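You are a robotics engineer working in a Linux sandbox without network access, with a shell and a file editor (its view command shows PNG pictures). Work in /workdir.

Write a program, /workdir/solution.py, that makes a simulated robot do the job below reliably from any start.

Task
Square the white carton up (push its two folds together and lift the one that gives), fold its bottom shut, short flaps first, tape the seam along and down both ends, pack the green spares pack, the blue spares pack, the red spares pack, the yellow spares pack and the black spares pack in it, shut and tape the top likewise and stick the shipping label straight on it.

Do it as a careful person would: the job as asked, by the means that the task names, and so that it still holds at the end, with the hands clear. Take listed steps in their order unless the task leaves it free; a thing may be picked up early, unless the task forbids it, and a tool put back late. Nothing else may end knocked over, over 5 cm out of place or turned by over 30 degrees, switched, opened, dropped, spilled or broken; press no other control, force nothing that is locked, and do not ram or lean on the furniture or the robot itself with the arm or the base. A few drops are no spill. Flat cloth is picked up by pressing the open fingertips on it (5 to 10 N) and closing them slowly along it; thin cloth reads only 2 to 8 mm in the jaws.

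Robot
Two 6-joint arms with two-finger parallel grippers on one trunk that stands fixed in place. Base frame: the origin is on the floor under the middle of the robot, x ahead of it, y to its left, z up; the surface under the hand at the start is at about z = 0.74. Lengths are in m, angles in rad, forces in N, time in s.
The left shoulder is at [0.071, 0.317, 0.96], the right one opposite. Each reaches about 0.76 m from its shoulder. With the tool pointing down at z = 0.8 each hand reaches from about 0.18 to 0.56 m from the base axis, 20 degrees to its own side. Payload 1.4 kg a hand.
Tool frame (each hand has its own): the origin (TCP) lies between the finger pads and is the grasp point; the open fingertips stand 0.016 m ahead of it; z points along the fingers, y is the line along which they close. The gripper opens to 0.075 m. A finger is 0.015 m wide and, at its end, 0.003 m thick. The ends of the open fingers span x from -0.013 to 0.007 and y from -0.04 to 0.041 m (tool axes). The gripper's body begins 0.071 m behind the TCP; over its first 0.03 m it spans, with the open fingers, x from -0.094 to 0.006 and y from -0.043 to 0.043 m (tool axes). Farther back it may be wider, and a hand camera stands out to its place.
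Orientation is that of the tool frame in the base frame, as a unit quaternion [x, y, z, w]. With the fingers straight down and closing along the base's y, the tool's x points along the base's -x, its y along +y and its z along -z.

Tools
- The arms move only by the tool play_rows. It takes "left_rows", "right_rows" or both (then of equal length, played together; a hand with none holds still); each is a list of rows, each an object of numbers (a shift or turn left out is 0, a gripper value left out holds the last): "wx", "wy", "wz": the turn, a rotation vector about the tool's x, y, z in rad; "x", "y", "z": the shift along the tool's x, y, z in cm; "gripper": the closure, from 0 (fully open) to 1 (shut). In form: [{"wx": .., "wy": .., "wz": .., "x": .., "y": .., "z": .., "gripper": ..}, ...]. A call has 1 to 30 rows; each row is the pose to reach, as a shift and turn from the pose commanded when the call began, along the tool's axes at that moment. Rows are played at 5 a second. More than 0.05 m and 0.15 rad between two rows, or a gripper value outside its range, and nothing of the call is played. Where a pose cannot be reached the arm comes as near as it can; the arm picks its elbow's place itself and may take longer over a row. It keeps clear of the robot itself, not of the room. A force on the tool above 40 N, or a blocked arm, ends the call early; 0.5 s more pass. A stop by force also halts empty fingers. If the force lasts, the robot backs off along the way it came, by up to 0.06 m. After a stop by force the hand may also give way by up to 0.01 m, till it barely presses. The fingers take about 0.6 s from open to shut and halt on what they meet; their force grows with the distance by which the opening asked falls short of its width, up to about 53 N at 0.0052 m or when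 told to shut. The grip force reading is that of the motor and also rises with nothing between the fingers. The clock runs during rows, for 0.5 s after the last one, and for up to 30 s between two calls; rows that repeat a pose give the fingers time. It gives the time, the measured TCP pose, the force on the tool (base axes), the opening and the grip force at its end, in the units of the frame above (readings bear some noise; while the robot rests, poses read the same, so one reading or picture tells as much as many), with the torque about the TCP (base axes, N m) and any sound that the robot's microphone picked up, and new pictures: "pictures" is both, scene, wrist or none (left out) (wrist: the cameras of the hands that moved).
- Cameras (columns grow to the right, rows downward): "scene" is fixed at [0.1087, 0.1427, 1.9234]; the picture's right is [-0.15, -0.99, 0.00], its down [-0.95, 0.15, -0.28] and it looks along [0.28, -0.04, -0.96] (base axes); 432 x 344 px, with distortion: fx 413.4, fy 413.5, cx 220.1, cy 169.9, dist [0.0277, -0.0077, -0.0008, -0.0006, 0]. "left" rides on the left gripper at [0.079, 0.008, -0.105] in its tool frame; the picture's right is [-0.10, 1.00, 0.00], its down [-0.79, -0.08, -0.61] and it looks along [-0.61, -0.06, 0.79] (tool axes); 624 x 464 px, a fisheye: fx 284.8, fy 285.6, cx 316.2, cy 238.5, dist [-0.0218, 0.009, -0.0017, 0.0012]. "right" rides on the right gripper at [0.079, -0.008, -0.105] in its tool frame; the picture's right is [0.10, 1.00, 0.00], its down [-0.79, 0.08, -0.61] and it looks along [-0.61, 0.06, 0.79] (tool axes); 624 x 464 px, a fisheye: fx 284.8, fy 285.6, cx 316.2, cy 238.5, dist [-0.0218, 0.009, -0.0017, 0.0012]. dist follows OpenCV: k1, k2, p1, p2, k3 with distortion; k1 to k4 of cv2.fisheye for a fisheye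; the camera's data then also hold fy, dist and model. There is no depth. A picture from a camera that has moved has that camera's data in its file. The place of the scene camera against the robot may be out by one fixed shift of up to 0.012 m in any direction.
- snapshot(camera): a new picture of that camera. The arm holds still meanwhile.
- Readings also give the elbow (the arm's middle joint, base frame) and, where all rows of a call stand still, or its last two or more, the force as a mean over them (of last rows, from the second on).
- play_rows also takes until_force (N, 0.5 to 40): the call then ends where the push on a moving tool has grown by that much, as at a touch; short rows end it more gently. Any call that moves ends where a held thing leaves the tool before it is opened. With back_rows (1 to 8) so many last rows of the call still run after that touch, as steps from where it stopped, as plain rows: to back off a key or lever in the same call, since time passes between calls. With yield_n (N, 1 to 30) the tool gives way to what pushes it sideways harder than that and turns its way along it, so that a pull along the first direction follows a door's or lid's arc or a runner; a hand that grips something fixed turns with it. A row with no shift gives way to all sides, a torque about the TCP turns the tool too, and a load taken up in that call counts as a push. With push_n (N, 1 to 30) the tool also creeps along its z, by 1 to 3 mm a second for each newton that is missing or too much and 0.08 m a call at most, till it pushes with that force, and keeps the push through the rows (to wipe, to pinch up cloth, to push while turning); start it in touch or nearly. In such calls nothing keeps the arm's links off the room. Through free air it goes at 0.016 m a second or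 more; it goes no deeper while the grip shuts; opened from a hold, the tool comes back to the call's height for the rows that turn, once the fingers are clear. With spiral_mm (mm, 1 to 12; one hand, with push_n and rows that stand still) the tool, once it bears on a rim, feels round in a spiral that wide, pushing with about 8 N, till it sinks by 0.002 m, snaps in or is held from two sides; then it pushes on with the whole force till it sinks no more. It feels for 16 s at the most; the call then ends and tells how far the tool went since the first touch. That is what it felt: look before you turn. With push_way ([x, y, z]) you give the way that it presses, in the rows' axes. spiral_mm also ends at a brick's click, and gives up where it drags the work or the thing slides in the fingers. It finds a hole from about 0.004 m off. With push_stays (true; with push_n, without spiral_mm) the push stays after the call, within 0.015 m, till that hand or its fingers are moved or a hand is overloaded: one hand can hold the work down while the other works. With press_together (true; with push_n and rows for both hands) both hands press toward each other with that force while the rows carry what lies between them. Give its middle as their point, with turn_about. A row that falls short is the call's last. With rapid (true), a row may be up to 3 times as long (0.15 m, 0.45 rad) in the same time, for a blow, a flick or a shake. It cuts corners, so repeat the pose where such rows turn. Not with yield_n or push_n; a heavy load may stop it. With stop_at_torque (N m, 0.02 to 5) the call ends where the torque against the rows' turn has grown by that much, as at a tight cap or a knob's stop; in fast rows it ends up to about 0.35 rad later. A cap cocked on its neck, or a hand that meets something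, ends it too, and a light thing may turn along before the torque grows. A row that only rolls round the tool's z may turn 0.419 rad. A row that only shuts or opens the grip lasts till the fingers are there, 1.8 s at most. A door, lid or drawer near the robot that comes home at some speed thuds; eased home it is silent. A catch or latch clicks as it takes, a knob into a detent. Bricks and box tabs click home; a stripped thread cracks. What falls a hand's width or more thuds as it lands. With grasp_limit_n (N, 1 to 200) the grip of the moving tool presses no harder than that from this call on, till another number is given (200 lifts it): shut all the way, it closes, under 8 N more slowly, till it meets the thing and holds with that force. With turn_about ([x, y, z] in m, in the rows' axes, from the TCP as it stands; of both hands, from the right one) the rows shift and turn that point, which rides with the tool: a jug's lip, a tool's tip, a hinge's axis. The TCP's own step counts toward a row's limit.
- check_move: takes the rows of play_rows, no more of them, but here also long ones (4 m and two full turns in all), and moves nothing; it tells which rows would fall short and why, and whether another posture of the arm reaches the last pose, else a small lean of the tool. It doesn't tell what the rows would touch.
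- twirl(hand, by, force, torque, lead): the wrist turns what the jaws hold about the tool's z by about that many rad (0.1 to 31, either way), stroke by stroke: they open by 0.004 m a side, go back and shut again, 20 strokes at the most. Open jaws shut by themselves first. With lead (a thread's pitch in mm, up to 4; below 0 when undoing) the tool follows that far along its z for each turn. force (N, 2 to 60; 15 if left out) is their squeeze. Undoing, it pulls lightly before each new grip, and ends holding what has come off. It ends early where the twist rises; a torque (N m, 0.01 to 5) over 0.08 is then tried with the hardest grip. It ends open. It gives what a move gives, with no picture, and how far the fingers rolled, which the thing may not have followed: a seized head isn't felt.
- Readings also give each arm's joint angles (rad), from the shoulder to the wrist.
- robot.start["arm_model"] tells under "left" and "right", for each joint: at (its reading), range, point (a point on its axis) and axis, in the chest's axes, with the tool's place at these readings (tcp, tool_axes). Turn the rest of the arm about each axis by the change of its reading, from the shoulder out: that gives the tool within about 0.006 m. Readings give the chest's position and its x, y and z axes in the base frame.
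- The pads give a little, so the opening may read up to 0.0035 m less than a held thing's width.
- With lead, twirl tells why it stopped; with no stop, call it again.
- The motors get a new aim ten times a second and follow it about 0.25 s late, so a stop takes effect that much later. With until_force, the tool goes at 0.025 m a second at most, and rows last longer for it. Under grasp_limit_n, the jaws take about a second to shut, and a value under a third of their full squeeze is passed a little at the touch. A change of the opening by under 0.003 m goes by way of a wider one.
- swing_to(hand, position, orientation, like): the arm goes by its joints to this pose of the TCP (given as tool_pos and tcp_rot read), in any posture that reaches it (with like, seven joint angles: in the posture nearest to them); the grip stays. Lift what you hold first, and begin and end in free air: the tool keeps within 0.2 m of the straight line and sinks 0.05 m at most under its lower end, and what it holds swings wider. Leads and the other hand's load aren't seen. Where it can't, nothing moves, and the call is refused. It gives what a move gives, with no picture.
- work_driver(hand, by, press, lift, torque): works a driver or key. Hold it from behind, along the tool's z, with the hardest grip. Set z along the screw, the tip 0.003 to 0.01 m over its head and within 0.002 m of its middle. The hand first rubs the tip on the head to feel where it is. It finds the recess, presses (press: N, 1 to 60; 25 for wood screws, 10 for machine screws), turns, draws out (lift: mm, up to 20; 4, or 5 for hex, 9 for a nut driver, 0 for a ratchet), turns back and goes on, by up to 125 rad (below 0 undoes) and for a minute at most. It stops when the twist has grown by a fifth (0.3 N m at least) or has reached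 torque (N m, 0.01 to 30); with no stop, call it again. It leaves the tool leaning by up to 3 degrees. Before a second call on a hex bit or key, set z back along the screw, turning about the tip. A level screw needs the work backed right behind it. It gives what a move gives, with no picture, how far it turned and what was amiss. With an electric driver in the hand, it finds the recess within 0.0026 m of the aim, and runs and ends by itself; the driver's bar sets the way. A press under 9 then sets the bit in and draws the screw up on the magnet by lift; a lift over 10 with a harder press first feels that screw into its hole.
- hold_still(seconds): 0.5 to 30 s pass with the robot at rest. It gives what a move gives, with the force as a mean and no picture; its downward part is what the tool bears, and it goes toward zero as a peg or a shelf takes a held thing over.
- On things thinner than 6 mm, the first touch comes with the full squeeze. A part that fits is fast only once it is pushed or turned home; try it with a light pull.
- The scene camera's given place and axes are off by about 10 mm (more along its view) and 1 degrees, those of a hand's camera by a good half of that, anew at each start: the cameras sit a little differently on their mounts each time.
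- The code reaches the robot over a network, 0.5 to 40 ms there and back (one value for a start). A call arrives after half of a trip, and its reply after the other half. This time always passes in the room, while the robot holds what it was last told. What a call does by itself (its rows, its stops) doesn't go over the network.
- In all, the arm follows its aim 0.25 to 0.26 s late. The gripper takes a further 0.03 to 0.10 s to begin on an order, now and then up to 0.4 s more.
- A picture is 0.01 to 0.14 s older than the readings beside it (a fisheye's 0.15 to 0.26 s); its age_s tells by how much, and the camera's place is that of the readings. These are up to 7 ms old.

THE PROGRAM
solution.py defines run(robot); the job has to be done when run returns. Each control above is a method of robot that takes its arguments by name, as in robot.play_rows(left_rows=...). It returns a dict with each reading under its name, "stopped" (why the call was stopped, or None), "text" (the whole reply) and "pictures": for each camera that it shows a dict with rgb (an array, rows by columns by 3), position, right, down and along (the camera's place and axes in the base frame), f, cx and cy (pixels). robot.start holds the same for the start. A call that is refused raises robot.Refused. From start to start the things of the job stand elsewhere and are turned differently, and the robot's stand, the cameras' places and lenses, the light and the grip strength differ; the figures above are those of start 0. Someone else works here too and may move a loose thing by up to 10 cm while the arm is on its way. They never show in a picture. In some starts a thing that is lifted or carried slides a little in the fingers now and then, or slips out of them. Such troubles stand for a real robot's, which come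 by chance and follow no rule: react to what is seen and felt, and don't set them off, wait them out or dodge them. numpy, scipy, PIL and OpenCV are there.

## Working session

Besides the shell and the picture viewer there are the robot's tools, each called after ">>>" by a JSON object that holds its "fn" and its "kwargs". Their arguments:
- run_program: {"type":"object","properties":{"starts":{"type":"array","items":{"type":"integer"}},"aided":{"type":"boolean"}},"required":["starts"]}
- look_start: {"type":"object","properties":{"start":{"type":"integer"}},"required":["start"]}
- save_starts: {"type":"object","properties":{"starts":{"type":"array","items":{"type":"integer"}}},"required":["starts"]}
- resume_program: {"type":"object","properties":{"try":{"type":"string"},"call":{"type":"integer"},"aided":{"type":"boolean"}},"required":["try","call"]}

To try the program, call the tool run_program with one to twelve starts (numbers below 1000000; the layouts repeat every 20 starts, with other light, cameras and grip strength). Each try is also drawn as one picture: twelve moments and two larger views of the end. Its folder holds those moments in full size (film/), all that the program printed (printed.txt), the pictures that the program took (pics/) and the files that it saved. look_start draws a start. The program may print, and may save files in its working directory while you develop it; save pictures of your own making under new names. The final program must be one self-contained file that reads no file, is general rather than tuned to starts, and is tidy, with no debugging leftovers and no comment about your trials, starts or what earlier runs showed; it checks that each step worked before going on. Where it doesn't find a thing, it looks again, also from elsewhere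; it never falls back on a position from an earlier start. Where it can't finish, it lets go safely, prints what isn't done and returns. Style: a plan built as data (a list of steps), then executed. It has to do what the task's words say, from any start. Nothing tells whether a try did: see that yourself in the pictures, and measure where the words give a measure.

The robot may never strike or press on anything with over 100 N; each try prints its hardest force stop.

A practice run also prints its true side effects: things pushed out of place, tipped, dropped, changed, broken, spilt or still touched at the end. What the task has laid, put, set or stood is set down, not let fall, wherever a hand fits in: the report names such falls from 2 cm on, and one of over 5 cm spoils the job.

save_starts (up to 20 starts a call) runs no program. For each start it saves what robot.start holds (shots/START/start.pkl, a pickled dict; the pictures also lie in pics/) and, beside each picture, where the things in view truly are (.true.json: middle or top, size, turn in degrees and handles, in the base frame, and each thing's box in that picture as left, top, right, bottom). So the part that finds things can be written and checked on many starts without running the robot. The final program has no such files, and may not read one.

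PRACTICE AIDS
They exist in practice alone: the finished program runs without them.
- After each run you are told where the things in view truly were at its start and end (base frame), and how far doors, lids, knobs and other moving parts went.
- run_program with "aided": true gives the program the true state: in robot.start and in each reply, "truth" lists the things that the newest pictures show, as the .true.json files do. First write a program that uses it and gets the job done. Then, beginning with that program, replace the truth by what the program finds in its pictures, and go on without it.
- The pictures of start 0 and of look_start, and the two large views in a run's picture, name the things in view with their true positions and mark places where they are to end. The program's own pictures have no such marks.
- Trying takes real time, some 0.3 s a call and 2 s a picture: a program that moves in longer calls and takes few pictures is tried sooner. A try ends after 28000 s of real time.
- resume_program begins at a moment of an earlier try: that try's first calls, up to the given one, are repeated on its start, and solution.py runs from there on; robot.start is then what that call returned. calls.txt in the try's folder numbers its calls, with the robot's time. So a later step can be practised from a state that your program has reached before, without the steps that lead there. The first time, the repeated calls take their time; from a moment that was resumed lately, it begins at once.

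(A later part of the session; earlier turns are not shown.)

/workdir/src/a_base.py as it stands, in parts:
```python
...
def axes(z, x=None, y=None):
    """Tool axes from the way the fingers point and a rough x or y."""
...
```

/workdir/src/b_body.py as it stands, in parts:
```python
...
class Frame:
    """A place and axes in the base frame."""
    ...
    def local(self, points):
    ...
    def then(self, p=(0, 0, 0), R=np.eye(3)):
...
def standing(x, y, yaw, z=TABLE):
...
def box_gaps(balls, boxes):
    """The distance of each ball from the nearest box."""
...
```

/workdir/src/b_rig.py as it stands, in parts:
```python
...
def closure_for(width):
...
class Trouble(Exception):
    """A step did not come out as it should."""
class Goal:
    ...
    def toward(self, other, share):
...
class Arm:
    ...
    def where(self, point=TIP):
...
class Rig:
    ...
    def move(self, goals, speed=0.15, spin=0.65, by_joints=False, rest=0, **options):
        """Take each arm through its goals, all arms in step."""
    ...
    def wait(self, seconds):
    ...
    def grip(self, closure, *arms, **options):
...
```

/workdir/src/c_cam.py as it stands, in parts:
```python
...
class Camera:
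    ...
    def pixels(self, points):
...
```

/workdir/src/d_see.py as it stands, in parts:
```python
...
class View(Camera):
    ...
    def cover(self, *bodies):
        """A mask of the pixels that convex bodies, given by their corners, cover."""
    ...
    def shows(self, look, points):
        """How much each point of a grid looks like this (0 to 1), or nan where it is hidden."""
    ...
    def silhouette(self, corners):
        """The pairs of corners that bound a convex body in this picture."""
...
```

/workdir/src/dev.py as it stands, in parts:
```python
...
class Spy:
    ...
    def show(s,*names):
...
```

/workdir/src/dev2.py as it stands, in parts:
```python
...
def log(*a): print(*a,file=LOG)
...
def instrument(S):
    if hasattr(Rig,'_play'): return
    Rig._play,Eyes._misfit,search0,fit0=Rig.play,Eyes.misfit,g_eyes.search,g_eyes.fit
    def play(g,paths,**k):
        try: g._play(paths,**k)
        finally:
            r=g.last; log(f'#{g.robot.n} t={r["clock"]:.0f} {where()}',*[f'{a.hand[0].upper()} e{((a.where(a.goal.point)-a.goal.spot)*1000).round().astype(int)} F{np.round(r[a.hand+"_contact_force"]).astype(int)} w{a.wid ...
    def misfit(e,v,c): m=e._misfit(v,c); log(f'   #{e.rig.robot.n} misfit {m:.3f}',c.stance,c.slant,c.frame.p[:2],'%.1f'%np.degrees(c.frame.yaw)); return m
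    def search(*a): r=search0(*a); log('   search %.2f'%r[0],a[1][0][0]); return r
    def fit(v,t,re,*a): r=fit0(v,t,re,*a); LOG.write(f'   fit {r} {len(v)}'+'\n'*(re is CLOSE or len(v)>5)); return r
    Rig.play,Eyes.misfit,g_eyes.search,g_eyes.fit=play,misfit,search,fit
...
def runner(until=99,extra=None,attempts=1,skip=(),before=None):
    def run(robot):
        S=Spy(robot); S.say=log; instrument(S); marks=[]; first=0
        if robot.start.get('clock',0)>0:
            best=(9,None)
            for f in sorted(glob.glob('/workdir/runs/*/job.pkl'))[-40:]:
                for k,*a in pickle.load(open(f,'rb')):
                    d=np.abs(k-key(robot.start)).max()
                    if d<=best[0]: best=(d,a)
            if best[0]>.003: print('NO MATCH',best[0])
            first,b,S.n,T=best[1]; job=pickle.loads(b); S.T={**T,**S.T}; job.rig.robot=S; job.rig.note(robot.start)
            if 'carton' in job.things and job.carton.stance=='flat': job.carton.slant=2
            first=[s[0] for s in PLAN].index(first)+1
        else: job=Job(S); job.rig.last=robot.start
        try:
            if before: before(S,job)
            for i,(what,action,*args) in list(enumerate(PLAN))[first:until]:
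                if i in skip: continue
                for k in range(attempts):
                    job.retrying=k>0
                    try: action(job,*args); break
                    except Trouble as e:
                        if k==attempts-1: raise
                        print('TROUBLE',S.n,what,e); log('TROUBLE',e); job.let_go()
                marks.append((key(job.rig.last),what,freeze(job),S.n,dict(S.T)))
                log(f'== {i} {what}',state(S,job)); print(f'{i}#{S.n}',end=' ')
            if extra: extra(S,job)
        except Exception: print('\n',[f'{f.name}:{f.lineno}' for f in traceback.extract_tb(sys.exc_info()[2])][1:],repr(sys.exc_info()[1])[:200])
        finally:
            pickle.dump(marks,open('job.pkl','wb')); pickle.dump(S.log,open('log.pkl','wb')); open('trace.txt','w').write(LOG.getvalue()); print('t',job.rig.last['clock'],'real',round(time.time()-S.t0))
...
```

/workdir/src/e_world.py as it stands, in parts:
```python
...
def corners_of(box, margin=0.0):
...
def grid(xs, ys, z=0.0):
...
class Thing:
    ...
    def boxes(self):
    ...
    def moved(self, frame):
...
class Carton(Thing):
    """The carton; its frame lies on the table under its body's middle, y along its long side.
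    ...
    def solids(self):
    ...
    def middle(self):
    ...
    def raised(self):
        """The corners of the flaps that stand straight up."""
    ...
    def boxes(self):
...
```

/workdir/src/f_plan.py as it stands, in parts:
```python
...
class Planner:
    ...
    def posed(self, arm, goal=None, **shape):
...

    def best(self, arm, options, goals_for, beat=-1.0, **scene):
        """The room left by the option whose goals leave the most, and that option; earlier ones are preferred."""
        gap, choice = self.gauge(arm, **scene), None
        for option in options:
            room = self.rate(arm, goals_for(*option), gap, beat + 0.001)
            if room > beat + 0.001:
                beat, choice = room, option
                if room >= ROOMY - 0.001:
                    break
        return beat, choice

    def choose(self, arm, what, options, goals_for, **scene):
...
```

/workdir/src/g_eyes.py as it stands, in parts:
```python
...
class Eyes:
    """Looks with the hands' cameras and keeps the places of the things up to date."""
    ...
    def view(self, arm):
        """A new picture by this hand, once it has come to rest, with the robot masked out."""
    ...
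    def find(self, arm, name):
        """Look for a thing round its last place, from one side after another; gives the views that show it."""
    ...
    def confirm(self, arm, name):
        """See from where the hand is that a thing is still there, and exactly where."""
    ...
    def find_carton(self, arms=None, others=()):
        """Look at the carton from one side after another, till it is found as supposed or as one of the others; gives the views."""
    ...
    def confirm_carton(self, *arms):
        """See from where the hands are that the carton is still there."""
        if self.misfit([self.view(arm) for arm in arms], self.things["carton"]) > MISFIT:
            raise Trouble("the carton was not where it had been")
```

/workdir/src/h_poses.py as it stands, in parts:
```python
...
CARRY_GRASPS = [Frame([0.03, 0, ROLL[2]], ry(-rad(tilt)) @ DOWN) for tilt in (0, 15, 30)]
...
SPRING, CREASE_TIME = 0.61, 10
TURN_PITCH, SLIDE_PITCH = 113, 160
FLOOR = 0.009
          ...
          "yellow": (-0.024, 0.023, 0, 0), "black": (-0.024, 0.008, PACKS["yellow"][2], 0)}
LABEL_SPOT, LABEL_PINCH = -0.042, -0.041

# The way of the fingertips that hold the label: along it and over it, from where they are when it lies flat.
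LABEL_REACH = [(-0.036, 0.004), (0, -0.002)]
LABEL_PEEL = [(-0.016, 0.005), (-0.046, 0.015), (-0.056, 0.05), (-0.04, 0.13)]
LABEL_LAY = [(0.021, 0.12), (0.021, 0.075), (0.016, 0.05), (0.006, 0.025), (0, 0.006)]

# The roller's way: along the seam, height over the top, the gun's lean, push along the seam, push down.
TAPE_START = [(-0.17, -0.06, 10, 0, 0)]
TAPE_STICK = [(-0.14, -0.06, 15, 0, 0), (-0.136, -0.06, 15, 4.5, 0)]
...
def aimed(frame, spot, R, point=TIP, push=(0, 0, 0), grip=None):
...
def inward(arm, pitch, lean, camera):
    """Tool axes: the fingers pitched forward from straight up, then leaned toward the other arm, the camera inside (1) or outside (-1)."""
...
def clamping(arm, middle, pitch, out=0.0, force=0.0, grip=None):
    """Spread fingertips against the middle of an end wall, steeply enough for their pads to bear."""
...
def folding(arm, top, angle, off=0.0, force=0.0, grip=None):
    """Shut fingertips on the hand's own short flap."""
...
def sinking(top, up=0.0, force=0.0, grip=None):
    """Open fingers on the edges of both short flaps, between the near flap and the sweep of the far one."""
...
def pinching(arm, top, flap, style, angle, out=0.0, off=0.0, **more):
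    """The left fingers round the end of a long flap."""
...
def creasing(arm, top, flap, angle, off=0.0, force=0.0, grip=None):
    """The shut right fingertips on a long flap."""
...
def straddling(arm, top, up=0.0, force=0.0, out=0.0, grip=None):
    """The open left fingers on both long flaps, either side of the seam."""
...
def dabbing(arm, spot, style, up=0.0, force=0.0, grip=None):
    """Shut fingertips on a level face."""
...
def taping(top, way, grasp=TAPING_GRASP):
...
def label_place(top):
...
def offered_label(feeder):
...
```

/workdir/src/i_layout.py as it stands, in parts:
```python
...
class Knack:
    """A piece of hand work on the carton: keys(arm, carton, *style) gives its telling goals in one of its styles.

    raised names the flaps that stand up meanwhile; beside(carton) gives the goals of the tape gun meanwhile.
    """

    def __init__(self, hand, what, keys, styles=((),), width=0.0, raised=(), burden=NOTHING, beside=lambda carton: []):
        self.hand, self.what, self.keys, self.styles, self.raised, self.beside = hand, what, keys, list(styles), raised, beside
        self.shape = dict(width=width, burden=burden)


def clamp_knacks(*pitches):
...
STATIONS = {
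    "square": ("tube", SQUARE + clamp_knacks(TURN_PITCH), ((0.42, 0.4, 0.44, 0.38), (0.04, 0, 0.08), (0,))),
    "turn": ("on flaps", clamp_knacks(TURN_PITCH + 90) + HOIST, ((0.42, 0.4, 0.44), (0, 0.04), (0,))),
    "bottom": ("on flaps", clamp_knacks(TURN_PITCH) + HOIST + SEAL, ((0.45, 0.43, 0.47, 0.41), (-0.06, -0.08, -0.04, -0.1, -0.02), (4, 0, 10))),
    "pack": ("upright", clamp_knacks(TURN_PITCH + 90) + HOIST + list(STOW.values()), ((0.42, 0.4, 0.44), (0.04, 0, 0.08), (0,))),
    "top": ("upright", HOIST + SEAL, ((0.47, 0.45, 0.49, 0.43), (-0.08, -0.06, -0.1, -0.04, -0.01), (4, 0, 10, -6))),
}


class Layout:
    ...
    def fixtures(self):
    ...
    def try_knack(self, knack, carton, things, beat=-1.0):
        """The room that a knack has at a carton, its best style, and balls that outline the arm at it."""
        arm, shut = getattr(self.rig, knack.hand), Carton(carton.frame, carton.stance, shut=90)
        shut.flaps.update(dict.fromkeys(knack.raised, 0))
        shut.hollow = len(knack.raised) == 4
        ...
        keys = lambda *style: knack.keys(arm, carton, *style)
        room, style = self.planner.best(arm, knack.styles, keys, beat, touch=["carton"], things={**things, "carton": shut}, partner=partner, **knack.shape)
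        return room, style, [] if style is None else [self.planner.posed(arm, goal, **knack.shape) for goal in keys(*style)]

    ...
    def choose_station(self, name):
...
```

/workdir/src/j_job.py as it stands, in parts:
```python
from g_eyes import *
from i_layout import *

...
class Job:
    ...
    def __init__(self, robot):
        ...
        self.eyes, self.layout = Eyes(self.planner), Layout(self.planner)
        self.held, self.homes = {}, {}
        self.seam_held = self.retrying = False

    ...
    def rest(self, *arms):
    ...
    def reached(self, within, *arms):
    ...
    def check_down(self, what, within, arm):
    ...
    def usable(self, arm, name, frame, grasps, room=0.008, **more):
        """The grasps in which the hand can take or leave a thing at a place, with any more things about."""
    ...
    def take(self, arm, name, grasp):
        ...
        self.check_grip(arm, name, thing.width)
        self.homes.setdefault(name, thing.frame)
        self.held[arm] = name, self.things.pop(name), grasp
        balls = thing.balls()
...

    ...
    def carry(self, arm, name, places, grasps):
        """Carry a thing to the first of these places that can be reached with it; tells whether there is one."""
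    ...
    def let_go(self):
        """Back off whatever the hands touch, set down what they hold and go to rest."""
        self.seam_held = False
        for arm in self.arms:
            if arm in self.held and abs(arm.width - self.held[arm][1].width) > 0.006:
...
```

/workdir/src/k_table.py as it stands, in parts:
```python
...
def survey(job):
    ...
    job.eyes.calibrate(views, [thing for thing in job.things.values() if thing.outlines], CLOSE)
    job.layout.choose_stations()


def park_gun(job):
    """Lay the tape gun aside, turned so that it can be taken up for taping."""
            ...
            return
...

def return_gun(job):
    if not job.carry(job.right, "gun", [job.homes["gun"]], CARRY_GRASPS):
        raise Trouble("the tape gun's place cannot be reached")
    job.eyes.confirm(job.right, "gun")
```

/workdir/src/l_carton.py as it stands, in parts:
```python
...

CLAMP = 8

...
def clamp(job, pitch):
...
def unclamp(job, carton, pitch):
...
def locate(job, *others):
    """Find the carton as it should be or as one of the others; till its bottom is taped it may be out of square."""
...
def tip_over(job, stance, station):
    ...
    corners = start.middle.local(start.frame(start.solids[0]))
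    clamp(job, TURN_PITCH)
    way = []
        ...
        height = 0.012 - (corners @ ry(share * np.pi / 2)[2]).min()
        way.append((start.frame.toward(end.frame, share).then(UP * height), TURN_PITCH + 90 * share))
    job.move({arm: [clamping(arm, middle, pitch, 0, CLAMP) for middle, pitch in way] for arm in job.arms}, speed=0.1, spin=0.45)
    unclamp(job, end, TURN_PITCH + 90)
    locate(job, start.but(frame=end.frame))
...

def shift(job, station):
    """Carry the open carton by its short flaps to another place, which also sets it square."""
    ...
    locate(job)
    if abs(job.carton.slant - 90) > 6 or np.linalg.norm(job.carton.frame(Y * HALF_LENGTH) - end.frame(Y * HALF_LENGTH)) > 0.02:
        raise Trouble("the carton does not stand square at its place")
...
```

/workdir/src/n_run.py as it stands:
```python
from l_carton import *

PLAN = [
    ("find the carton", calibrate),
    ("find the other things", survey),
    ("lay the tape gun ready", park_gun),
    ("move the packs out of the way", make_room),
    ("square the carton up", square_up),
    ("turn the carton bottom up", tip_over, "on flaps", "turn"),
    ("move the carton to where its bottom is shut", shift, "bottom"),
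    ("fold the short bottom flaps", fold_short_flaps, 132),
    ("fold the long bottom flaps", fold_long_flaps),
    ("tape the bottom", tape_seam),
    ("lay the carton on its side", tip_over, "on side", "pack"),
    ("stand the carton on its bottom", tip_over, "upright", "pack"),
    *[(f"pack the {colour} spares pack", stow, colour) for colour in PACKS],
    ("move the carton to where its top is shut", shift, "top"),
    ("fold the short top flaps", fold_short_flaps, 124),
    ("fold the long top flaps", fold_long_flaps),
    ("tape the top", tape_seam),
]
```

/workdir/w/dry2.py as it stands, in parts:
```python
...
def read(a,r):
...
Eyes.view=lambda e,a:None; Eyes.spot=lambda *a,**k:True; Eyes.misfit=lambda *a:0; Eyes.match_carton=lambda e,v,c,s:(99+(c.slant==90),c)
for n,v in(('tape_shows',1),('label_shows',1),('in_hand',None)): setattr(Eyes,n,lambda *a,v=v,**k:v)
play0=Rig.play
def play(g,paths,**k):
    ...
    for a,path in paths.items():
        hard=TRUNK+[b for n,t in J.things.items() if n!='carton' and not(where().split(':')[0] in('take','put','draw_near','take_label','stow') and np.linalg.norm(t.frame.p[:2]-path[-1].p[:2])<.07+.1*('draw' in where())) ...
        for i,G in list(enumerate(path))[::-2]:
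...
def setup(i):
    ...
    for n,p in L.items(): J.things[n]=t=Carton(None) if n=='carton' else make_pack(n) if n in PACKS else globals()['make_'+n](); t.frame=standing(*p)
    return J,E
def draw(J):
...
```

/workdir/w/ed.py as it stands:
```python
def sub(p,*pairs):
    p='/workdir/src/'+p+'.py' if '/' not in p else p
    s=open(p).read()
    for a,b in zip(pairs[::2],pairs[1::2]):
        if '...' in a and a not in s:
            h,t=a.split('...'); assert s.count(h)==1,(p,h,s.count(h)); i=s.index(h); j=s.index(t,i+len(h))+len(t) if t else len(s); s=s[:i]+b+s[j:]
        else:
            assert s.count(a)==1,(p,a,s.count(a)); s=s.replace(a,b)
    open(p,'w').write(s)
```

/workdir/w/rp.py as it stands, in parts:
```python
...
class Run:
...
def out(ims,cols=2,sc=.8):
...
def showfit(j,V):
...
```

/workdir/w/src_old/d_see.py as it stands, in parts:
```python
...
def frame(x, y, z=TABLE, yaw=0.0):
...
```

```bash
cd /workdir; python - <<'E'
import sys; sys.path.insert(0,'w')
from ed import sub
sub('h_poses','LABEL_REACH = [(-0.036, 0.004), (0, -0.002)]\n','',
'LABEL_SPOT, LABEL_PINCH = -0.042, -0.041','LABEL_SPOT, LABEL_PINCH, LABEL_TILT = -0.042, -0.041, 27',
'def label_holding(...','''def label_holding(frame, way, tilt, slew, camera, gap=0.0):
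    """The right fingertips, this far apart, with the lower one under the near end of a label that lies in this frame."""
    R = ry(rad(tilt)) @ rz(rad(slew)) @ axes(X, -Y * camera)
    return [aimed(frame, [LABEL_PINCH + along, 0, up], R, TIP + Y * camera * gap / 2, grip=closure_for(gap)) for along, up in way]


def label_pinching(frame, tilt, *hold):
    """In under the label's free end, up to it, and shut on it."""
    depth = 0.006 + 0.016 * np.tan(rad(tilt))
    gaps = np.linspace((depth + 0.012) / np.cos(rad(tilt)), 0, 6)
    return (label_holding(frame, [(-0.036, -depth), (0, -depth)], tilt, *hold, gaps[0])
            + [label_holding(frame, [(0, 0)], tilt, *hold, gap)[0] for gap in gaps])
''')
sub('f_plan','def best(self, arm, options, goals_for, beat=-1.0, **scene):','def best(self, arm, options, goals_for, beat=-1.0, enough=ROOMY, **scene):',
'if room >= ROOMY - 0.001:','if room >= enough - 0.001:')
sub('i_layout','''    raised names the flaps that stand up meanwhile; beside(carton) gives the goals of the tape gun meanwhile.
''','''    raised names the flaps that stand up meanwhile, and beside(carton) gives the goals of the tape gun meanwhile. The first
    style that leaves enough room is used.
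''',
'''beside=lambda carton: []):
''','''beside=lambda carton: [],
                 touch=("carton",), enough=ROOMY):
''','''        self.shape = dict(width=width, burden=burden)
''','''        self.shape, self.touch, self.enough = dict(width=width, burden=burden), touch, enough
''',
'DAB_STYLES = ...SLEWS =','''def label_knack(feeder):
    def keys(arm, carton, tilt, *hold):
        return (label_pinching(offered_label(feeder), tilt, *hold)[:2] + label_holding(offered_label(feeder), LABEL_PEEL, tilt, *hold)
                + label_holding(label_place(carton.top), [LABEL_LAY[0], LABEL_LAY[-1], (-0.04, 0.012)], LABEL_TILT, *hold))

    styles = [(tilt, slew, camera) for tilt in (25, 35, 45, 55) for slew in sorted(range(-75, 16, 15), key=abs) for camera in (1, -1) if camera * slew >= -45]
    return Knack("right", "handle the label", keys, styles, 0.02, touch=("carton", "feeder"), enough=0.012)


DAB_STYLES = sorted(product((0, 15, 30), (0, 20, -20, 35, -35), (0, -90, 90)), key=lambda style: np.abs(style) @ [1, 1, 0.3])
SLEWS =''',
'''(4, 0, 10, -6))),
''','''(4, 0, 10, -6))),
    "label": ("upright", clamp_knacks(SLIDE_PITCH), ((0.42, 0.39, 0.45, 0.36, 0.48), (0, 0.04, 0.08, 0.12, 0.16), (0,))),
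''',
'"top": ("upright", HOIST + SEAL','"top": ("upright", clamp_knacks(SLIDE_PITCH) + HOIST + SEAL',
'keys, beat, touch=["carton"], things={**things, "carton": shut}, partner=partner, **knack.shape)','''keys, beat, knack.enough, touch=knack.touch, things={**things, "carton": shut},
                                        partner=partner, **knack.shape)''',
'    def choose_station(self, name):...    def spare','''    def choose_station(self, name, more_knacks=(), clear_of=()):
        """Choose the place that leaves a station's work the most room; gives balls that outline that work."""
        stance, knacks, choices = STATIONS[name]
        fixed, least, needed = self.fixtures(), 0.1 ** 2, None
        for x, y, yaw in product(*choices):
            carton = Carton(standing(x, y, rad(yaw)), stance)
            balls = [carton.frame.balls(carton.balls())]
            lack = min(box_gaps(balls[0], [box for thing in (*fixed.values(), *clear_of) for box in thing.boxes()]).min() - ROOMY, 0) ** 2
            for knack in (*knacks, *more_knacks):
                if lack < least:
                    room, _, outlines = self.try_knack(knack, carton, fixed, knack.enough - np.sqrt(least - lack) - 0.001)
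                    lack, balls = lack + max(knack.enough - room, 0) ** 2, balls + outlines * (knack is not TAPE)
            if lack < least:
                least, self.stations[name], needed = lack - 1e-5, carton, np.vstack(balls)
        if needed is None:
            raise Trouble("the table has no room for the work")
        return needed

    def choose_stations(self):
        flat = self.things["carton"]
        needed = [balls for knack in (BACK, PRY, LIFT_FOLD) for balls in self.try_knack(knack, flat, self.fixtures())[2]]
        before = flat.frame
        for name in list(STATIONS)[:-1]:
            needed.append(self.choose_station(name))
            carton = self.stations[name]
            needed += [before.toward(carton.frame, share).balls(carton.balls()) for share in (0, 0.33, 0.67)]
            before = carton.frame
        labelling = self.choose_station("label", [label_knack(self.things["feeder"])], [self.things["gun"]])
        needed = np.vstack(needed + [labelling[labelling[:, 1] < -0.1]])
        self.reserved = needed[needed[:, 2] - needed[:, 3] < TABLE + 0.1]

    def spare''')
sub('g_eyes','''            raise Trouble("the carton was not where it had been")
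''','''            raise Trouble("the carton was not where it had been")

    def taped(self, views):
        """The least share of the seam, and of a stretch down either end, that the views show covered with tape."""
        top, shares = self.things["carton"].top, []
        stretches = [(UP, grid([-0.006, 0.006], np.linspace(-0.115, 0.115, 47), SKIN))]
        stretches += [(way, grid([-0.006, 0.006], -np.linspace(0.008, 0.04, 9), way[1] * (HALF_LENGTH + SKIN))[..., [0, 2, 1]]) for way in (Y, -Y)]
        for normal, points in stretches:
            seen = np.array([view.shows("tape", top(points)) for view in views if (top.local(view.p) - points[0, 0]) @ normal > 0.03])
            seen = seen[np.isfinite(seen)]
            shares.append(np.mean(seen > 0.4) if len(seen) else 0)
        return min(shares)
''')
sub('l_carton','def shift(job, station):','''def stands_at(job, station, within):
    ends = [Y * HALF_LENGTH, -Y * HALF_LENGTH]
    return np.linalg.norm(job.carton.frame(ends) - job.layout.stations[station].frame(ends), axis=1).max() < within


def slide(job, station):
    """Move the carton to another place between both hands."""
    if job.retrying:
        locate(job)
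    start = job.carton
    end = start.but(frame=job.layout.stations[station].frame)
    clamp(job, SLIDE_PITCH)
    job.things["carton"] = end
    job.move({arm: [clamping(arm, carton.middle.then(UP * 0.005), SLIDE_PITCH, 0, CLAMP) for carton in (start, end)] for arm in job.arms}, speed=0.06)
    unclamp(job, end, SLIDE_PITCH)
    locate(job)
    if not stands_at(job, station, 0.02):
        raise Trouble("the carton has not got to its place")


def shift(job, station):''',
' or np.linalg.norm(job.carton.frame(Y * HALF_LENGTH) - end.frame(Y * HALF_LENGTH)) > 0.02:',' or not stands_at(job, station, 0.02):',
'def fold_short_flaps(...','''def fetch_back(job, station):
    """On a second try, look for the carton anew and bring it back if it has strayed."""
    if job.retrying:
        locate(job)
        if not stands_at(job, station, 0.02):
            (shift if len(job.carton.raised()) == 4 else slide)(job, station)


def fold_short_flaps(job, station, bend):
    """Bend both short flaps in past level, so that they spring back to about level."""
    fetch_back(job, station)
    top = job.carton.top
    job.go({arm: folding(arm, top, 0, 0.035, grip=1) for arm in job.arms})
    job.eyes.confirm_carton(*job.arms)
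    job.move({arm: [folding(arm, top, 0, 0.015)] + [folding(arm, top, angle, 0, 2) for angle in (*range(15, 121, 15), bend)] for arm in job.arms}, speed=0.04)
    job.carton.flaps.update(left=SPRING * bend, right=SPRING * bend)
    gave = job.reached(0.015, *job.arms)
    job.rig.wait(CREASE_TIME if gave else 0.5)
    job.move({arm: [folding(arm, top, angle) for angle in range(115, 39, -15)] + [folding(arm, top, 35, 0.035)] for arm in job.arms}, speed=0.04)
    if not gave:
        raise Trouble("the short flaps do not give")
    locate(job)


def fold_long_flap(job, flap):
    """Bend a long flap in with the left hand and crease it with the right, which first holds the short flaps down."""
    left, right = job.arms
    carton, top = job.carton, job.carton.top
    style, rests_at = job.layout.style(PINCH[flap]), carton.flaps[flap]
    pinch = lambda *where, **more: pinching(left, top, flap, style, *where, **more)
    if flap == "far":
        job.go({right: sinking(top, 0.07, grip=0), left: pinch(rests_at, 0.07, grip=0.3)})
        job.eyes.confirm_carton(*job.arms)
        job.move({right: [sinking(top), sinking(top, 0, 4)]}, speed=0.08)
    else:
        job.go({left: pinch(rests_at, 0.07, grip=0.3)})
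    job.move({left: pinch(rests_at)}, speed=0.08)
    job.rig.grip(1, left)
    if left.width < 0.001:
        carton.flaps[flap] = 25 - min(rests_at, 25)
        raise Trouble(f"the {flap} flap is not in the left hand")
    job.move({left: [pinch(angle) for angle in np.linspace(rests_at, 58, 4)[1:]]}, speed=0.05)
    carton.flaps[flap] = 25
    if flap == "far":
        job.move({right: sinking(top, 0.07)}, speed=0.08)
        job.move({right: creasing(right, top, flap, 80, 0.05, grip=1), left: pinch(58, push=-2 * UP)}, by_joints=True, speed=0.1)
    elif right.goal.push.any():
        job.move({right: creasing(right, top, "far", 90, 0.065)}, speed=0.08)
    else:
        job.go({right: creasing(right, top, "far", 90, 0.065, grip=1)})
    job.move({right: creasing(right, top, flap, 80, 0.045), left: pinch(81, push=-2 * UP)}, speed=0.08)
    job.move({right: [creasing(right, top, flap, 80, 0.005), creasing(right, top, flap, 80, 0, 6)]}, speed=0.06)
    job.move({left: pinch(80, 0, 0.003, grip=0.85)}, rest=2)
    job.move({left: pinch(80, 0.05, 0.003)}, speed=0.08)
    job.move({right: creasing(right, top, flap, 90, 0, 12)}, speed=0.05)
    job.check_down(f"the {flap} flap does not lie flat", 0.01, right)
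    carton.flaps[flap] = SPRUNG


def hold_seam(job):
    """Press both creased long flaps shut with the left hand."""
    left, right = job.arms
    top = job.carton.top
    job.go({left: straddling(left, top, 0.065, grip=0)})
    job.move({left: [straddling(left, top, up, force) for up, force in ((0.035, 0), (0.02, 7), (0, 12))]}, speed=0.04)
    job.move({left: straddling(left, top, 0, 22), right: right.goal.but(UP * 0.04, push=np.zeros(3))}, speed=0.05)
    job.check_down("the long flaps do not stay shut", 0.005, left)
    job.carton.flaps = dict.fromkeys(FLAP_WAYS, 90)


def fold_long_flaps(job, station):
    """Fold and crease the long flaps, and leave the left hand holding them shut."""
    fetch_back(job, station)
    for flap in PINCH:
        if job.carton.flaps[flap] < SPRUNG:
            fold_long_flap(job, flap)
    hold_seam(job)


def stand_by(job, style, gun_goals):
    """Take the left hand out of the tape gun's way."""
    swept = np.vstack([job.planner.posed(job.right, goal) for goal in gun_goals])
    waiting = lambda *spot: [dabbing(job.left, np.array(spot), style, grip=1)]
    spot = job.planner.choose(job.left, "wait", product((0.4, 0.33, 0.26), (0.35, 0.45, 0.55), (1.0, 0.94)), waiting, partner=swept)
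    job.go({job.left: waiting(*spot)[0]})


def tape_seam(job, station):
    """Run the tape gun up the right end, along the seam and down the left end, while the left hand holds the carton."""
    left, right = job.arms
    if job.retrying:
        job.carton.flaps.update(far=SPRUNG, near=SPRUNG)
        if job.eyes.taped(locate(job)) > TAPED:
            job.carton.flaps.update(far=90, near=90)
            return
        fetch_back(job, station)
        ready_gun(job)
        hold_seam(job)
    job.eyes.find_carton([right])
    top = job.carton.top
    spot, style = job.layout.style(ANCHOR)
    job.take(right, "gun", TAPING_GRASP)
    job.go({right: taping(top, TAPE_START)[0]}, speed=0.16, rest=2)
    job.move({right: taping(top, TAPE_STICK)}, speed=0.04, rest=3)
    job.move({right: taping(top, TAPE_UP)}, speed=0.03)
    job.move({left: [straddling(left, top, 0.03), straddling(left, top, 0.04, out=0.14)]}, speed=0.08)
    stand_by(job, style, taping(top, [(0.08, 0.014, lean, 0, 0) for lean in range(30, -61, -15)]))
    job.move({right: taping(top, TAPE_ON)}, speed=0.05)
    job.go({left: dabbing(left, top(spot), style, 0.03)})
    job.move({left: [dabbing(left, top(spot), style), dabbing(left, top(spot), style, 0, 15)]}, speed=0.04)
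    job.move({right: taping(top, TAPE_DOWN + TAPE_EASE)}, speed=0.02)
    job.move({left: dabbing(left, top(spot), style, 0.03)}, speed=0.04)
    stand_by(job, style, taping(top, TAPE_EASE + TAPE_CUT))
    job.move({right: taping(top, TAPE_CUT)}, speed=0.05)
    job.put(right)
    if job.eyes.taped(locate(job)) <= TAPED:
        raise Trouble("the tape does not cover the seam and both ends")
''','CLAMP = 8','CLAMP, SPRUNG, TAPED = 8, SPRING * 90, 0.85')
sub('k_table','def park_gun(job):...    for spare','''def ready_gun(job):
    """See that the tape gun lies aside, turned so that it can be taken up for taping."""
    arm, gun = job.right, job.things["gun"]
    if job.layout.spare(gun) > 0.005 and any(job.usable(arm, "gun", gun.frame, [TAPING_GRASP])):
        return
    for spare''')
sub('j_job','self.seam_held = self.retrying = False','self.retrying = False','        self.seam_held = False\n','')
open('src/m_label.py','w').write('''from l_carton import *


def lay_label(job):
    """Peel the label off its feeder and lay it lengthwise on the near half of the top, its free end first."""
    left, right = job.arms
    job.rest(left)
    job.eyes.find(right, "feeder")
    tilt, *hold = job.layout.style(label_knack(job.things["feeder"]))
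    offered, place = offered_label(job.things["feeder"]), label_place(job.carton.top)
    before, *pinch = label_pinching(offered, tilt, *hold)
    job.go({right: before})
    job.move({right: pinch}, speed=0.03, rest=3)
    job.move({right: label_holding(offered, LABEL_PEEL, tilt, *hold)}, speed=0.03)
    right.burden = np.c_[Frame(right.goal.p, right.goal.R).local(right.goal.spot + DANGLING_LABEL @ offered.R.T), np.full(len(DANGLING_LABEL), 0.02)]
    above, *down = label_holding(place, LABEL_LAY, LABEL_TILT, *hold)
    job.go({right: above}, speed=0.15)
    job.eyes.find_carton([left])
    place = label_place(job.carton.top)
    job.move({right: label_holding(place, LABEL_LAY, LABEL_TILT, *hold)}, speed=0.04)
    right.burden = NOTHING
    job.eyes.view(left)
    pin = lambda *style: [dabbing(left, place(X * 0.025), style, up, grip=1) for up in (0.04, 0)]
    over, on = pin(*job.planner.choose(left, "pin the label", DAB_STYLES, pin, touch=["carton"], width=0))
    job.go({left: over})
    job.move({left: [on, on.but(push=-6 * UP)]}, speed=0.05)
    job.move({right: label_holding(place, [(0, 0.005)], LABEL_TILT, *hold, 0.011)}, rest=2)
    job.move({right: label_holding(place, [(-0.04, 0.007)], LABEL_TILT, *hold, 0.011)}, speed=0.02)
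    job.move({right: right.goal.but(UP * 0.05)})
    job.move({left: [on, over]}, speed=0.05)
    job.rest(right)


def press_label(job):
    """Press the label down all over."""
    left = job.left
    locate(job)
    place = label_place(job.carton.top)
    dabs = [[aimed(place, [along, 0, up], rz(-np.pi / 2) @ inward(left, 180, 10, -1), push=-UP * force, grip=closure_for(0.045))
             for up, force in ((0.02, 0), (0, 0), (0, 10), (0, 10), (0, 0), (0.02, 0))] for along in (0.045, 0.027, 0.009, -0.009, -0.027, -0.045)]
    job.go({left: dabs[0][0].but(UP * 0.02, grip=closure_for(0.045))})
    job.move({left: list(chain(*dabs))}, speed=0.06)
    locate(job)
''')
sub('h_poses','\n# The roller','DANGLING_LABEL = np.array([[x, y, z] for x, z in ((0.03, -0.02), (0.055, -0.045), (0.07, -0.07)) for y in (-0.025, 0.025)])\n\n# The roller')
sub('n_run','from l_carton','from m_label','park_gun','ready_gun','fold_short_flaps, 132','fold_short_flaps, "bottom", 132','fold_short_flaps, 124','fold_short_flaps, "top", 124',
'bottom flaps", fold_long_flaps','bottom flaps", fold_long_flaps, "bottom"','top flaps", fold_long_flaps','top flaps", fold_long_flaps, "top"',
'bottom", tape_seam','bottom", tape_seam, "bottom"','''top", tape_seam),
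]
''','''top", tape_seam, "top"),
    ("move the carton to where it is labelled", slide, "label"),
    ("lay the shipping label on the carton", lay_label),
    ("press the shipping label down", press_label),
    ("put the tape gun back", return_gun),
    ("take the hands clear", Job.let_go),
]
ATTEMPTS = 4


def attempt(job, action, *arguments):
    """Tells whether an action went through."""
    try:
        action(job, *arguments)
    except (Trouble, job.rig.robot.Refused) as trouble:
        print(f"Trouble: {trouble}.")
        return False
    return True


def run(robot):
    job = Job(robot)
    for number, (what, *step) in enumerate(PLAN):
        for tries in range(ATTEMPTS):
            job.retrying = tries > 0
            if attempt(job, *step):
                break
            attempt(job, Job.let_go)
        else:
            print("Not done: " + "; ".join(what for what, *_ in PLAN[number:]) + ".")
            return
    print("The carton is packed, taped and labelled.")
''')
sub('/workdir/w/dry2.py',"'tape_shows'","'taped'","'take_label'","'lay_label'","<.07+.1*('draw' in where())","<.07+.1*('draw' in where() or 'label' in where())")
sub('dev2',"    Rig.play,Eyes.misfit,g_eyes","""    taped0=Eyes.taped
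    def taped(*a): r=taped0(*a); log('   taped %.2f'%r); return r
    Eyes.taped=taped
    Rig.play,Eyes.misfit,g_eyes""")
E
cd w; python dry2.py
```

```text
0:s(0.42,0.00,0) t(0.42,0.00,0) b(0.43,-0.08,0) p(0.42,0.08,0) t(0.49,-0.10,0) l(0.42,0.00,0) 3s DONE sim 890 calls 343 cpu 15
   
1:s(0.42,0.00,0) t(0.42,0.00,0) b(0.43,-0.08,0) p(0.42,0.08,0) t(0.47,-0.08,0) l(0.42,0.00,0) 3s DONE sim 840 calls 332 cpu 14
   
2:s(0.42,0.08,0) t(0.44,0.00,0) b(0.45,-0.06,4) p(0.44,0.08,0) t(0.49,-0.06,4) l(0.48,0.08,0) 2s
   FAIL lay the tape gun ready: Trouble('there is no place to lay the tape gun aside') ['ready_gun:66'] sim 2 calls 1 cpu 10
   
3:s(0.44,0.04,0) t(0.42,0.00,0) b(0.45,-0.06,4) p(0.42,0.08,0) t(0.49,-0.06,4) l(0.42,0.04,0) 2s DONE sim 849 calls 324 cpu 12
   hold_seam:225 l m 0.015; clamp:82 r hit -0.006; clamp:84 r hit -0.001
5:s(0.42,0.00,0) t(0.42,0.00,0) b(0.45,-0.06,4) p(0.42,0.08,0) t(0.49,-0.06,4) l(0.42,0.00,0) 3s DONE sim 820 calls 310 cpu 12
   clamp:82 r hit 0.005; clamp:84 r hit 0.007; lay_label:12 r hit 0.006
6:s(0.42,0.00,0) t(0.42,0.00,0) b(0.43,-0.08,0) p(0.42,0.08,0) t(0.43,-0.10,-6) l(0.42,0.04,0) 3s DONE sim 877 calls 340 cpu 17
   take:59 l hit -0.001; take:66 l hit -0.001; fold_long_flap:197 l m -0.001; fold_long_flap:215 l m 0.036; tape_seam:265 r m 0.036; slide:134 r hit 0.007
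7:s(0.42,0.00,0) t(0.42,0.00,0) b(0.43,-0.08,0) p(0.42,0.08,0) t(0.45,-0.08,0) l(0.42,0.00,0) 3s
   FAIL lay the tape gun ready: Trouble('there is no place to lay the tape gun aside') ['ready_gun:66'] sim 2 calls 1 cpu 8
   
8:s(0.42,0.00,0) t(0.42,0.00,0) b(0.43,-0.08,0) p(0.42,0.08,0) t(0.47,-0.08,0) l(0.42,0.00,0) 2s
   FAIL lay the tape gun ready: Trouble('there is no place to lay the tape gun aside') ['ready_gun:66'] sim 2 calls 1 cpu 8
   
9:s(0.44,0.04,0) t(0.40,0.04,0) b(0.43,-0.08,0) p(0.40,0.08,0) t(0.43,-0.10,-6) l(0.42,0.08,0) 2s DONE sim 895 calls 338 cpu 13
   clamp:82 r hit -0.018; clamp:84 r hit -0.03; clamp:82 r m 0.005; clamp:84 r m -0.011; tip_over:114 r m 0.033; unclamp:89 r hit 0.006; fold_long_flap:197 l m -0.001; fold_long_flap:215 l m 0.036; tape_seam:264 r hit -0.0; tape_seam:265 r m 0.036; tape_seam:265 r hit -0.004; tape_seam:266 r hit 0.002; slide:134 r hit -0.036
```

```bash
cd /workdir; python - <<'E'
import sys; sys.path.insert(0,'w')
from ed import sub
sub('h_poses','TURN_PITCH, SLIDE_PITCH = 113, 160','TURN_FROM, TURN_TO, SLIDING = np.array([(113, 53), (203, 53), (165, 14)])',
'def clamping(...grip=grip)','''def clamping(arm, middle, slope, out=0.0, force=0.0, grip=None):
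    """Spread fingertips against the middle of an end wall; for lifting they lean far enough for their pads to bear."""
    return aimed(middle, Y * arm.side * (HALF_LENGTH + 0.005 + out), inward(arm, *slope, 1), push=-Y * arm.side * force, grip=grip)''')
s=open('src/i_layout.py').read().replace('TURN_PITCH + 90','TURN_TO').replace('TURN_PITCH','TURN_FROM').replace('SLIDE_PITCH','SLIDING'); open('src/i_layout.py','w').write(s)
sub('i_layout','def clamp_knacks(...for hand in SIDE]','''def clamp_knacks(slope):
    keys = lambda arm, carton: [clamping(arm, carton.middle, slope, out) for out in (0, 0.03)]
    return [Knack(hand, "clamp the carton", keys, width=0.06) for hand in SIDE]''',
'        labelling = self...< -0.1]])','''        self.choose_station("label", [label_knack(self.things["feeder"])], [self.things["gun"]])
        needed = np.vstack(needed)''')
sub('l_carton','def clamp(job, pitch):...def locate','''def clamp(job, slope):
    middle = job.carton.middle
    job.go({arm: clamping(arm, middle, slope, 0.03, grip=0.2) for arm in job.arms})
    job.eyes.confirm_carton(*job.arms)
    job.move({arm: [clamping(arm, middle, slope, 0, force) for force in (0, CLAMP)] for arm in job.arms}, speed=0.04)


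def unclamp(job, carton, slope):
    job.things["carton"] = carton
    job.move({arm: [clamping(arm, carton.middle, slope, 0, CLAMP), clamping(arm, carton.middle, slope, 0.03)] for arm in job.arms}, speed=0.04)


def locate''','clamp(job, TURN_PITCH)','clamp(job, TURN_FROM)','TURN_PITCH + 90 * share','TURN_FROM + share * (TURN_TO - TURN_FROM)',
'middle, pitch, 0, CLAMP) for middle, pitch in way','middle, slope, 0, CLAMP) for middle, slope in way','end, TURN_PITCH + 90','end, TURN_TO',
'''    """Move the carton to another place between both hands."""...    unclamp(job, end, SLIDE_PITCH)
''','''    """Slide the carton to another place between both hands."""
    if job.retrying:
        locate(job)
    clamp(job, SLIDING)
    unclamp(job, job.carton.but(frame=job.layout.stations[station].frame), SLIDING)
''')
sub('m_label','''    job.eyes.find(right, "feeder")
    tilt, *hold = job.layout.style(label_knack(job.things["feeder"]))
''','''    knack, gun = label_knack(job.things["feeder"]), job.things["gun"]
    rooms = [job.layout.try_knack(knack, job.carton, {**job.things, "gun": gun.moved(frame)})[0] for frame in (gun.frame, job.gun_home)]
    if rooms[0] < min(rooms[1], knack.enough) - 0.002:
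        return_gun(job)
    job.eyes.find(right, "feeder")
    tilt, *hold = job.layout.style(knack)
''')
sub('k_table','def return_gun(job):...','''def return_gun(job):
    """Lay the tape gun back where it was found."""
    gun = job.things["gun"]
    at_home = lambda: np.linalg.norm(gun.frame([-ROLL, ROLL]) - job.gun_home([-ROLL, ROLL]), axis=1).max() < 0.025
    if not at_home() and job.carry(job.right, "gun", [job.gun_home], CARRY_GRASPS):
        job.eyes.confirm(job.right, "gun")
    if not at_home():
        raise Trouble("the tape gun is not back at its place")
''','''    job.layout.choose_stations()
''','''    job.gun_home = job.things["gun"].frame
    job.layout.choose_stations()
''')
sub('j_job','self.held, self.homes = {}, {}','self.held, self.first_views, self.gun_home = {}, [], None','        self.homes.setdefault(name, thing.frame)\n','')
sub('/workdir/w/dry2.py',"    return J,E","    J.gun_home=J.things['gun'].frame\n    return J,E")
sub('dev2',"            first=[s[0]","            if hasattr(job,'homes'): job.gun_home=job.homes.get('gun')\n            first=[s[0]")
E
cd w; python dry2.py
```

```text
0:s(0.42,0.00,0) t(0.42,0.00,0) b(0.43,-0.08,0) p(0.44,0.08,0) t(0.47,-0.08,0) l(0.42,0.00,0) 2s DONE sim 878 calls 339 cpu 12
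   stow:143 l m 0.038; stow:150 l m 0.038; lay_label:16 r hit 0.002
1:s(0.42,0.00,0) t(0.42,0.00,0) b(0.43,-0.08,0) p(0.44,0.08,0) t(0.47,-0.08,0) l(0.42,0.00,0) 2s
   FAIL move the packs out of the way: Trouble('the packs cannot be got out of the way') ['make_room:124'] sim 42 calls 26 cpu 5
   
2:s(0.42,0.08,0) t(0.40,0.04,0) b(0.45,-0.06,4) p(0.44,0.08,0) t(0.49,-0.06,4) l(0.48,0.08,0) 2s DONE sim 878 calls 330 cpu 11
   put:77 r hit -0.004; put:78 r hit 0.004; take:65 r hit -0.004; tape_seam:260 r hit 0.005
3:s(0.44,0.04,0) t(0.42,0.00,0) b(0.45,-0.06,4) p(0.44,0.08,0) t(0.49,-0.06,4) l(0.48,0.04,0) 2s DONE sim 864 calls 325 cpu 10
   lay_label:16 r hit 0.002; lay_label:17 r hit 0.004
5:s(0.42,0.00,0) t(0.42,0.00,0) b(0.45,-0.06,4) p(0.44,0.08,0) t(0.47,-0.08,0) l(0.42,0.00,0) 2s DONE sim 837 calls 317 cpu 11
   stow:143 l m 0.038; stow:150 l m 0.038; lay_label:16 r hit 0.006
6:s(0.42,0.00,0) t(0.42,0.00,0) b(0.43,-0.08,0) p(0.44,0.08,0) t(0.45,-0.10,-6) l(0.48,0.04,0) 2s DONE sim 862 calls 330 cpu 11
   back_up:17 l hit 0.003; back_up:21 l hit 0.005; take:59 l hit -0.001; take:65 l hit -0.001; stow:143 l m 0.016; stow:150 l m 0.038; fold_long_flap:193 l m -0.009; fold_long_flap:194 l m 0.031; fold_long_flap:211 l m 0.028; lay_label:16 r hit -0.001
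7:s(0.42,0.00,0) t(0.42,0.00,0) b(0.43,-0.08,0) p(0.44,0.08,0) t(0.47,-0.08,0) l(0.42,0.00,0) 2s DONE sim 910 calls 350 cpu 12
   lay_label:16 r hit -0.0
8:s(0.42,0.00,0) t(0.42,0.00,0) b(0.43,-0.08,0) p(0.44,0.08,0) t(0.47,-0.08,0) l(0.42,0.00,0) 2s DONE sim 977 calls 381 cpu 14
   square_up:62 l m 0.026; square_up:62 r m -0.038; back_up:17 r m -0.03; square_up:64 r m -0.03; squeeze:28 r m -0.03
9:s(0.44,0.04,0) t(0.40,0.00,0) b(0.43,-0.08,0) p(0.40,0.08,0) t(0.45,-0.08,0) l(0.48,0.08,0) 2s DONE sim 887 calls 335 cpu 10
   clamp:84 r hit 0.004; clamp:82 r m -0.003; clamp:84 r m -0.011; tip_over:114 r m 0.033; tape_seam:260 r hit 0.004; tape_seam:261 r hit -0.004; tape_seam:262 r hit 0.002; clamp:82 r hit 0.006; lay_label:16 r hit -0.001; lay_label:17 r hit 0.003
```

```bash
cd /workdir; cat > solution.py <<'E'
import sys; sys.path.insert(0,'/workdir/src')
from dev2 import *
def before(S,job):
    job.layout.choose_station('label',[label_knack(job.things['feeder'])],[job.things['gun'].moved(job.gun_home)]); print(job.gun_home.p,job.layout.stations['label'].frame.p)
def extra(S,job): S.show('shipping label','inside')
run=runner(attempts=1,before=before,extra=extra)
E
python - <<'E'
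import sys; sys.path.insert(0,'w')
from ed import sub
sub('/workdir/w/tw.py',"    ch={","    if 'shipping label' in T and only=='lab': t=T['shipping label']; now['lab']='%s %.0f t%.0f'%(t['centre'],t['yaw'],t.get('tilt',0))\n    ch={")
E
```

```text
(no output)
```

>>> {"fn": "resume_program", "kwargs": {"try": "078_start33", "call": 459, "aided": true}}

```text
start 33: the program ran to its end; ended at 923 s after 4 calls; force stops 0; side effects: none; picture: runs/080_start33/film.png
truly, at the start (base frame, m): white carton middle [0.348, 0.044, 0.742], turned -70.0 degrees; spares pack middle [0.398, 0.254, 0.76], turned 84.0 degrees; white carton inside top [0.306, 0.029, 0.828], turned -70.0 degrees; spares pack middle [0.274, 0.279, 0.756], turned -115.0 degrees; spares pack middle [0.511, 0.389, 0.753], turned 78.0 degrees; spares pack middle [0.374, 0.421, 0.755], turned 114.0 degrees; spares pack middle [0.534, 0.289, 0.752], turned 71.0 degrees; shipping label middle [0.424, -0.53, 0.815], turned -91.0 degrees; white carton front bottom flap middle [0.259, 0.012, 0.742], turned to 0.0 degrees (shut 90.0, open 0.0); white carton left bottom flap middle [0.251, 0.047, 0.749], turned to 0.0 degrees (shut 90.0, open 0.0); white carton back bottom flap middle [0.317, -0.148, 0.752], turned to 0.0 degrees (shut 90.0, open 0.0); white carton left wall middle [0.336, 0.077, 0.749], turned to 2.0 degrees (shut 90.0, open 0.0); white carton back wall middle [0.405, -0.116, 0.752], turned to 178.0 degrees (shut 90.0, open 0.0); white carton front top flap middle [0.436, 0.076, 0.742], turned to 0.0 degrees (shut 90.0, open 0.0); white carton left top flap middle [0.42, 0.108, 0.749], turned to 0.0 degrees (shut 90.0, open 0.0); white carton back top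 flap middle [0.494, -0.084, 0.752], turned to 0.0 degrees (shut 90.0, open 0.0)
truly, at the end (base frame, m): white carton middle [0.519, -0.096, 0.792], turned -96.0 degrees; shipping label middle [0.424, -0.53, 0.815], turned -91.0 degrees; white carton right wall middle [0.419, -0.211, 0.792], turned to 87.9 degrees (shut 90.0, open 0.0); white carton left wall middle [0.446, 0.031, 0.792], turned to 87.9 degrees (shut 90.0, open 0.0); white carton right top flap middle [0.422, -0.168, 0.839], turned to 90.0 degrees (shut 90.0, open 0.0); white carton left top flap middle [0.443, -0.012, 0.839], turned to 90.0 degrees (shut 90.0, open 0.0); white carton back top flap middle [0.389, -0.088, 0.843], turned to 90.3 degrees (shut 90.0, open 0.0); white carton front top flap middle [0.476, -0.092, 0.843], turned to 90.2 degrees (shut 90.0, open 0.0); white carton back wall middle [0.346, -0.083, 0.792], turned to 92.1 degrees (shut 90.0, open 0.0); carton leaflet middle [0.667, -0.073, 0.873], turned -86.0 degrees; label feeder middle [0.45, -0.531, 0.777], turned -91.0 degrees; red tape gun middle [0.26, -0.469, 0.769], turned -99.0 degrees
truly, parts that move: white carton front bottom flap turns from 90 (shut) to 0 (open) degrees: 0 at the start, 0 to 0 on the way, 0 at the end; white carton left bottom flap turns from 90 (shut) to 0 (open) degrees: 0 at the start, 0 to 0 on the way, 0 at the end; white carton back bottom flap turns from 90 (shut) to 0 (open) degrees: 0 at the start, 0 to 0 on the way, 0 at the end; white carton left wall turns from 90 (shut) to 0 (open) degrees: 2 at the start, 2 to 87.9 on the way, 87.9 at the end; white carton back wall turns from 90 (shut) to 0 (open) degrees: 178 at the start, 92.1 to 178 on the way, 92.1 at the end; white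 carton front top flap turns from 90 (shut) to 0 (open) degrees: 0 at the start, 0 to 90.3 on the way, 90.2 at the end; white carton left top flap turns from 90 (shut) to 0 (open) degrees: 0 at the start, 0 to 90.1 on the way, 90 at the end; white carton back top flap turns from 90 (shut) to 0 (open) degrees: 0 at the start, 0 to 90.3 on the way, 90.3 at the end
[ 0.27  -0.379  0.74 ] [0.42 0.   0.74]

 ['slide:130', 'clamp:83', 'confirm_carton:137'] Trouble('the carton was not where it had been')
t 923.2 real 3
```

```bash
cd /workdir/w; cat ../runs/080*/trace.txt; cat > t1.py <<'E'
from rp import *
r=Run('080'); r.marks=Run('078').marks; j=r.job(999); ns=[e[0] for e in r.log if e[1]=='snapshot']
out(showfit(j,[r.view(j,n) for n in ns]))
E
python t1.py
```

```text
#460 t=922 clamp:82 L e[-3 -3  0] F[-3  0  1] w60.4 m0.21 R e[-5  2 -1] F[0 0 2] w59.7 m0.47  
   #463 misfit 0.031 upright 90 [ 0.433 -0.087] -7.3
```

View /workdir/w/a.png

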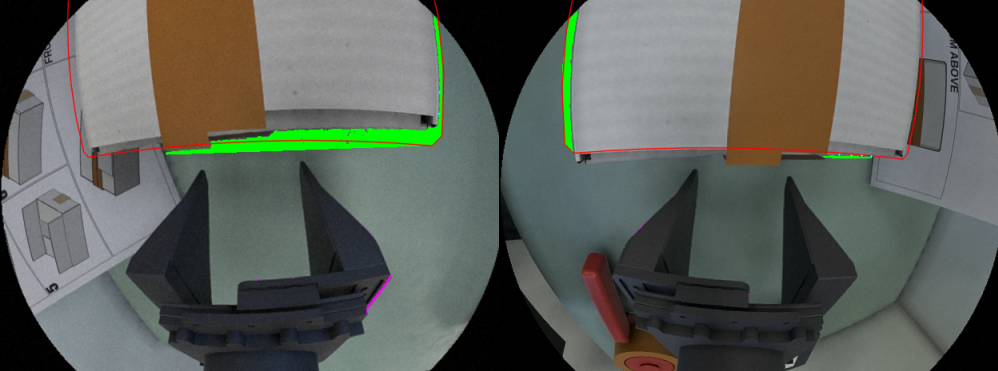

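```bash
cd /workdir; python - <<'E'
import sys; sys.path.insert(0,'w')
from ed import sub
sub('d_see','    def edges(self','''    def within(self, corners):
        """A mask of the pixels inside a convex body's silhouette, which the lens bends."""
        ends = corners[self.silhouette(corners)]
        rim = self.pixels(np.linspace(ends[:, 0], ends[:, 1], 12, axis=1).reshape(-1, 3))
        return cv2.fillPoly(np.zeros_like(self.clear), [rim.astype(np.int32)], 1) & self.cover(corners)

    def edges(self''')
sub('g_eyes','def misfit(self, views, carton):','def misfit(self, views, carton, slack=0.0):','corners_of(box, 0.012)','corners_of(box, 0.012 + slack)',
'''        wrong, area = 0, 1
''','''        body = carton.frame(carton.solids[0] - slack * np.sign(carton.solids[0] - carton.centre) * [1, 1, 0])
        wrong, area = 0, 1
''','view.cover(carton.frame(carton.solids[0])) & view.clear','view.within(body) & view.clear',
'self.things["carton"]) > MISFIT:','self.things["carton"], 0.006) > MISFIT:')
sub('dev2','def misfit(e,v,c): m=e._misfit(v,c)','def misfit(e,v,c,*a): m=e._misfit(v,c,*a)')
E
```

```text
(no output)
```

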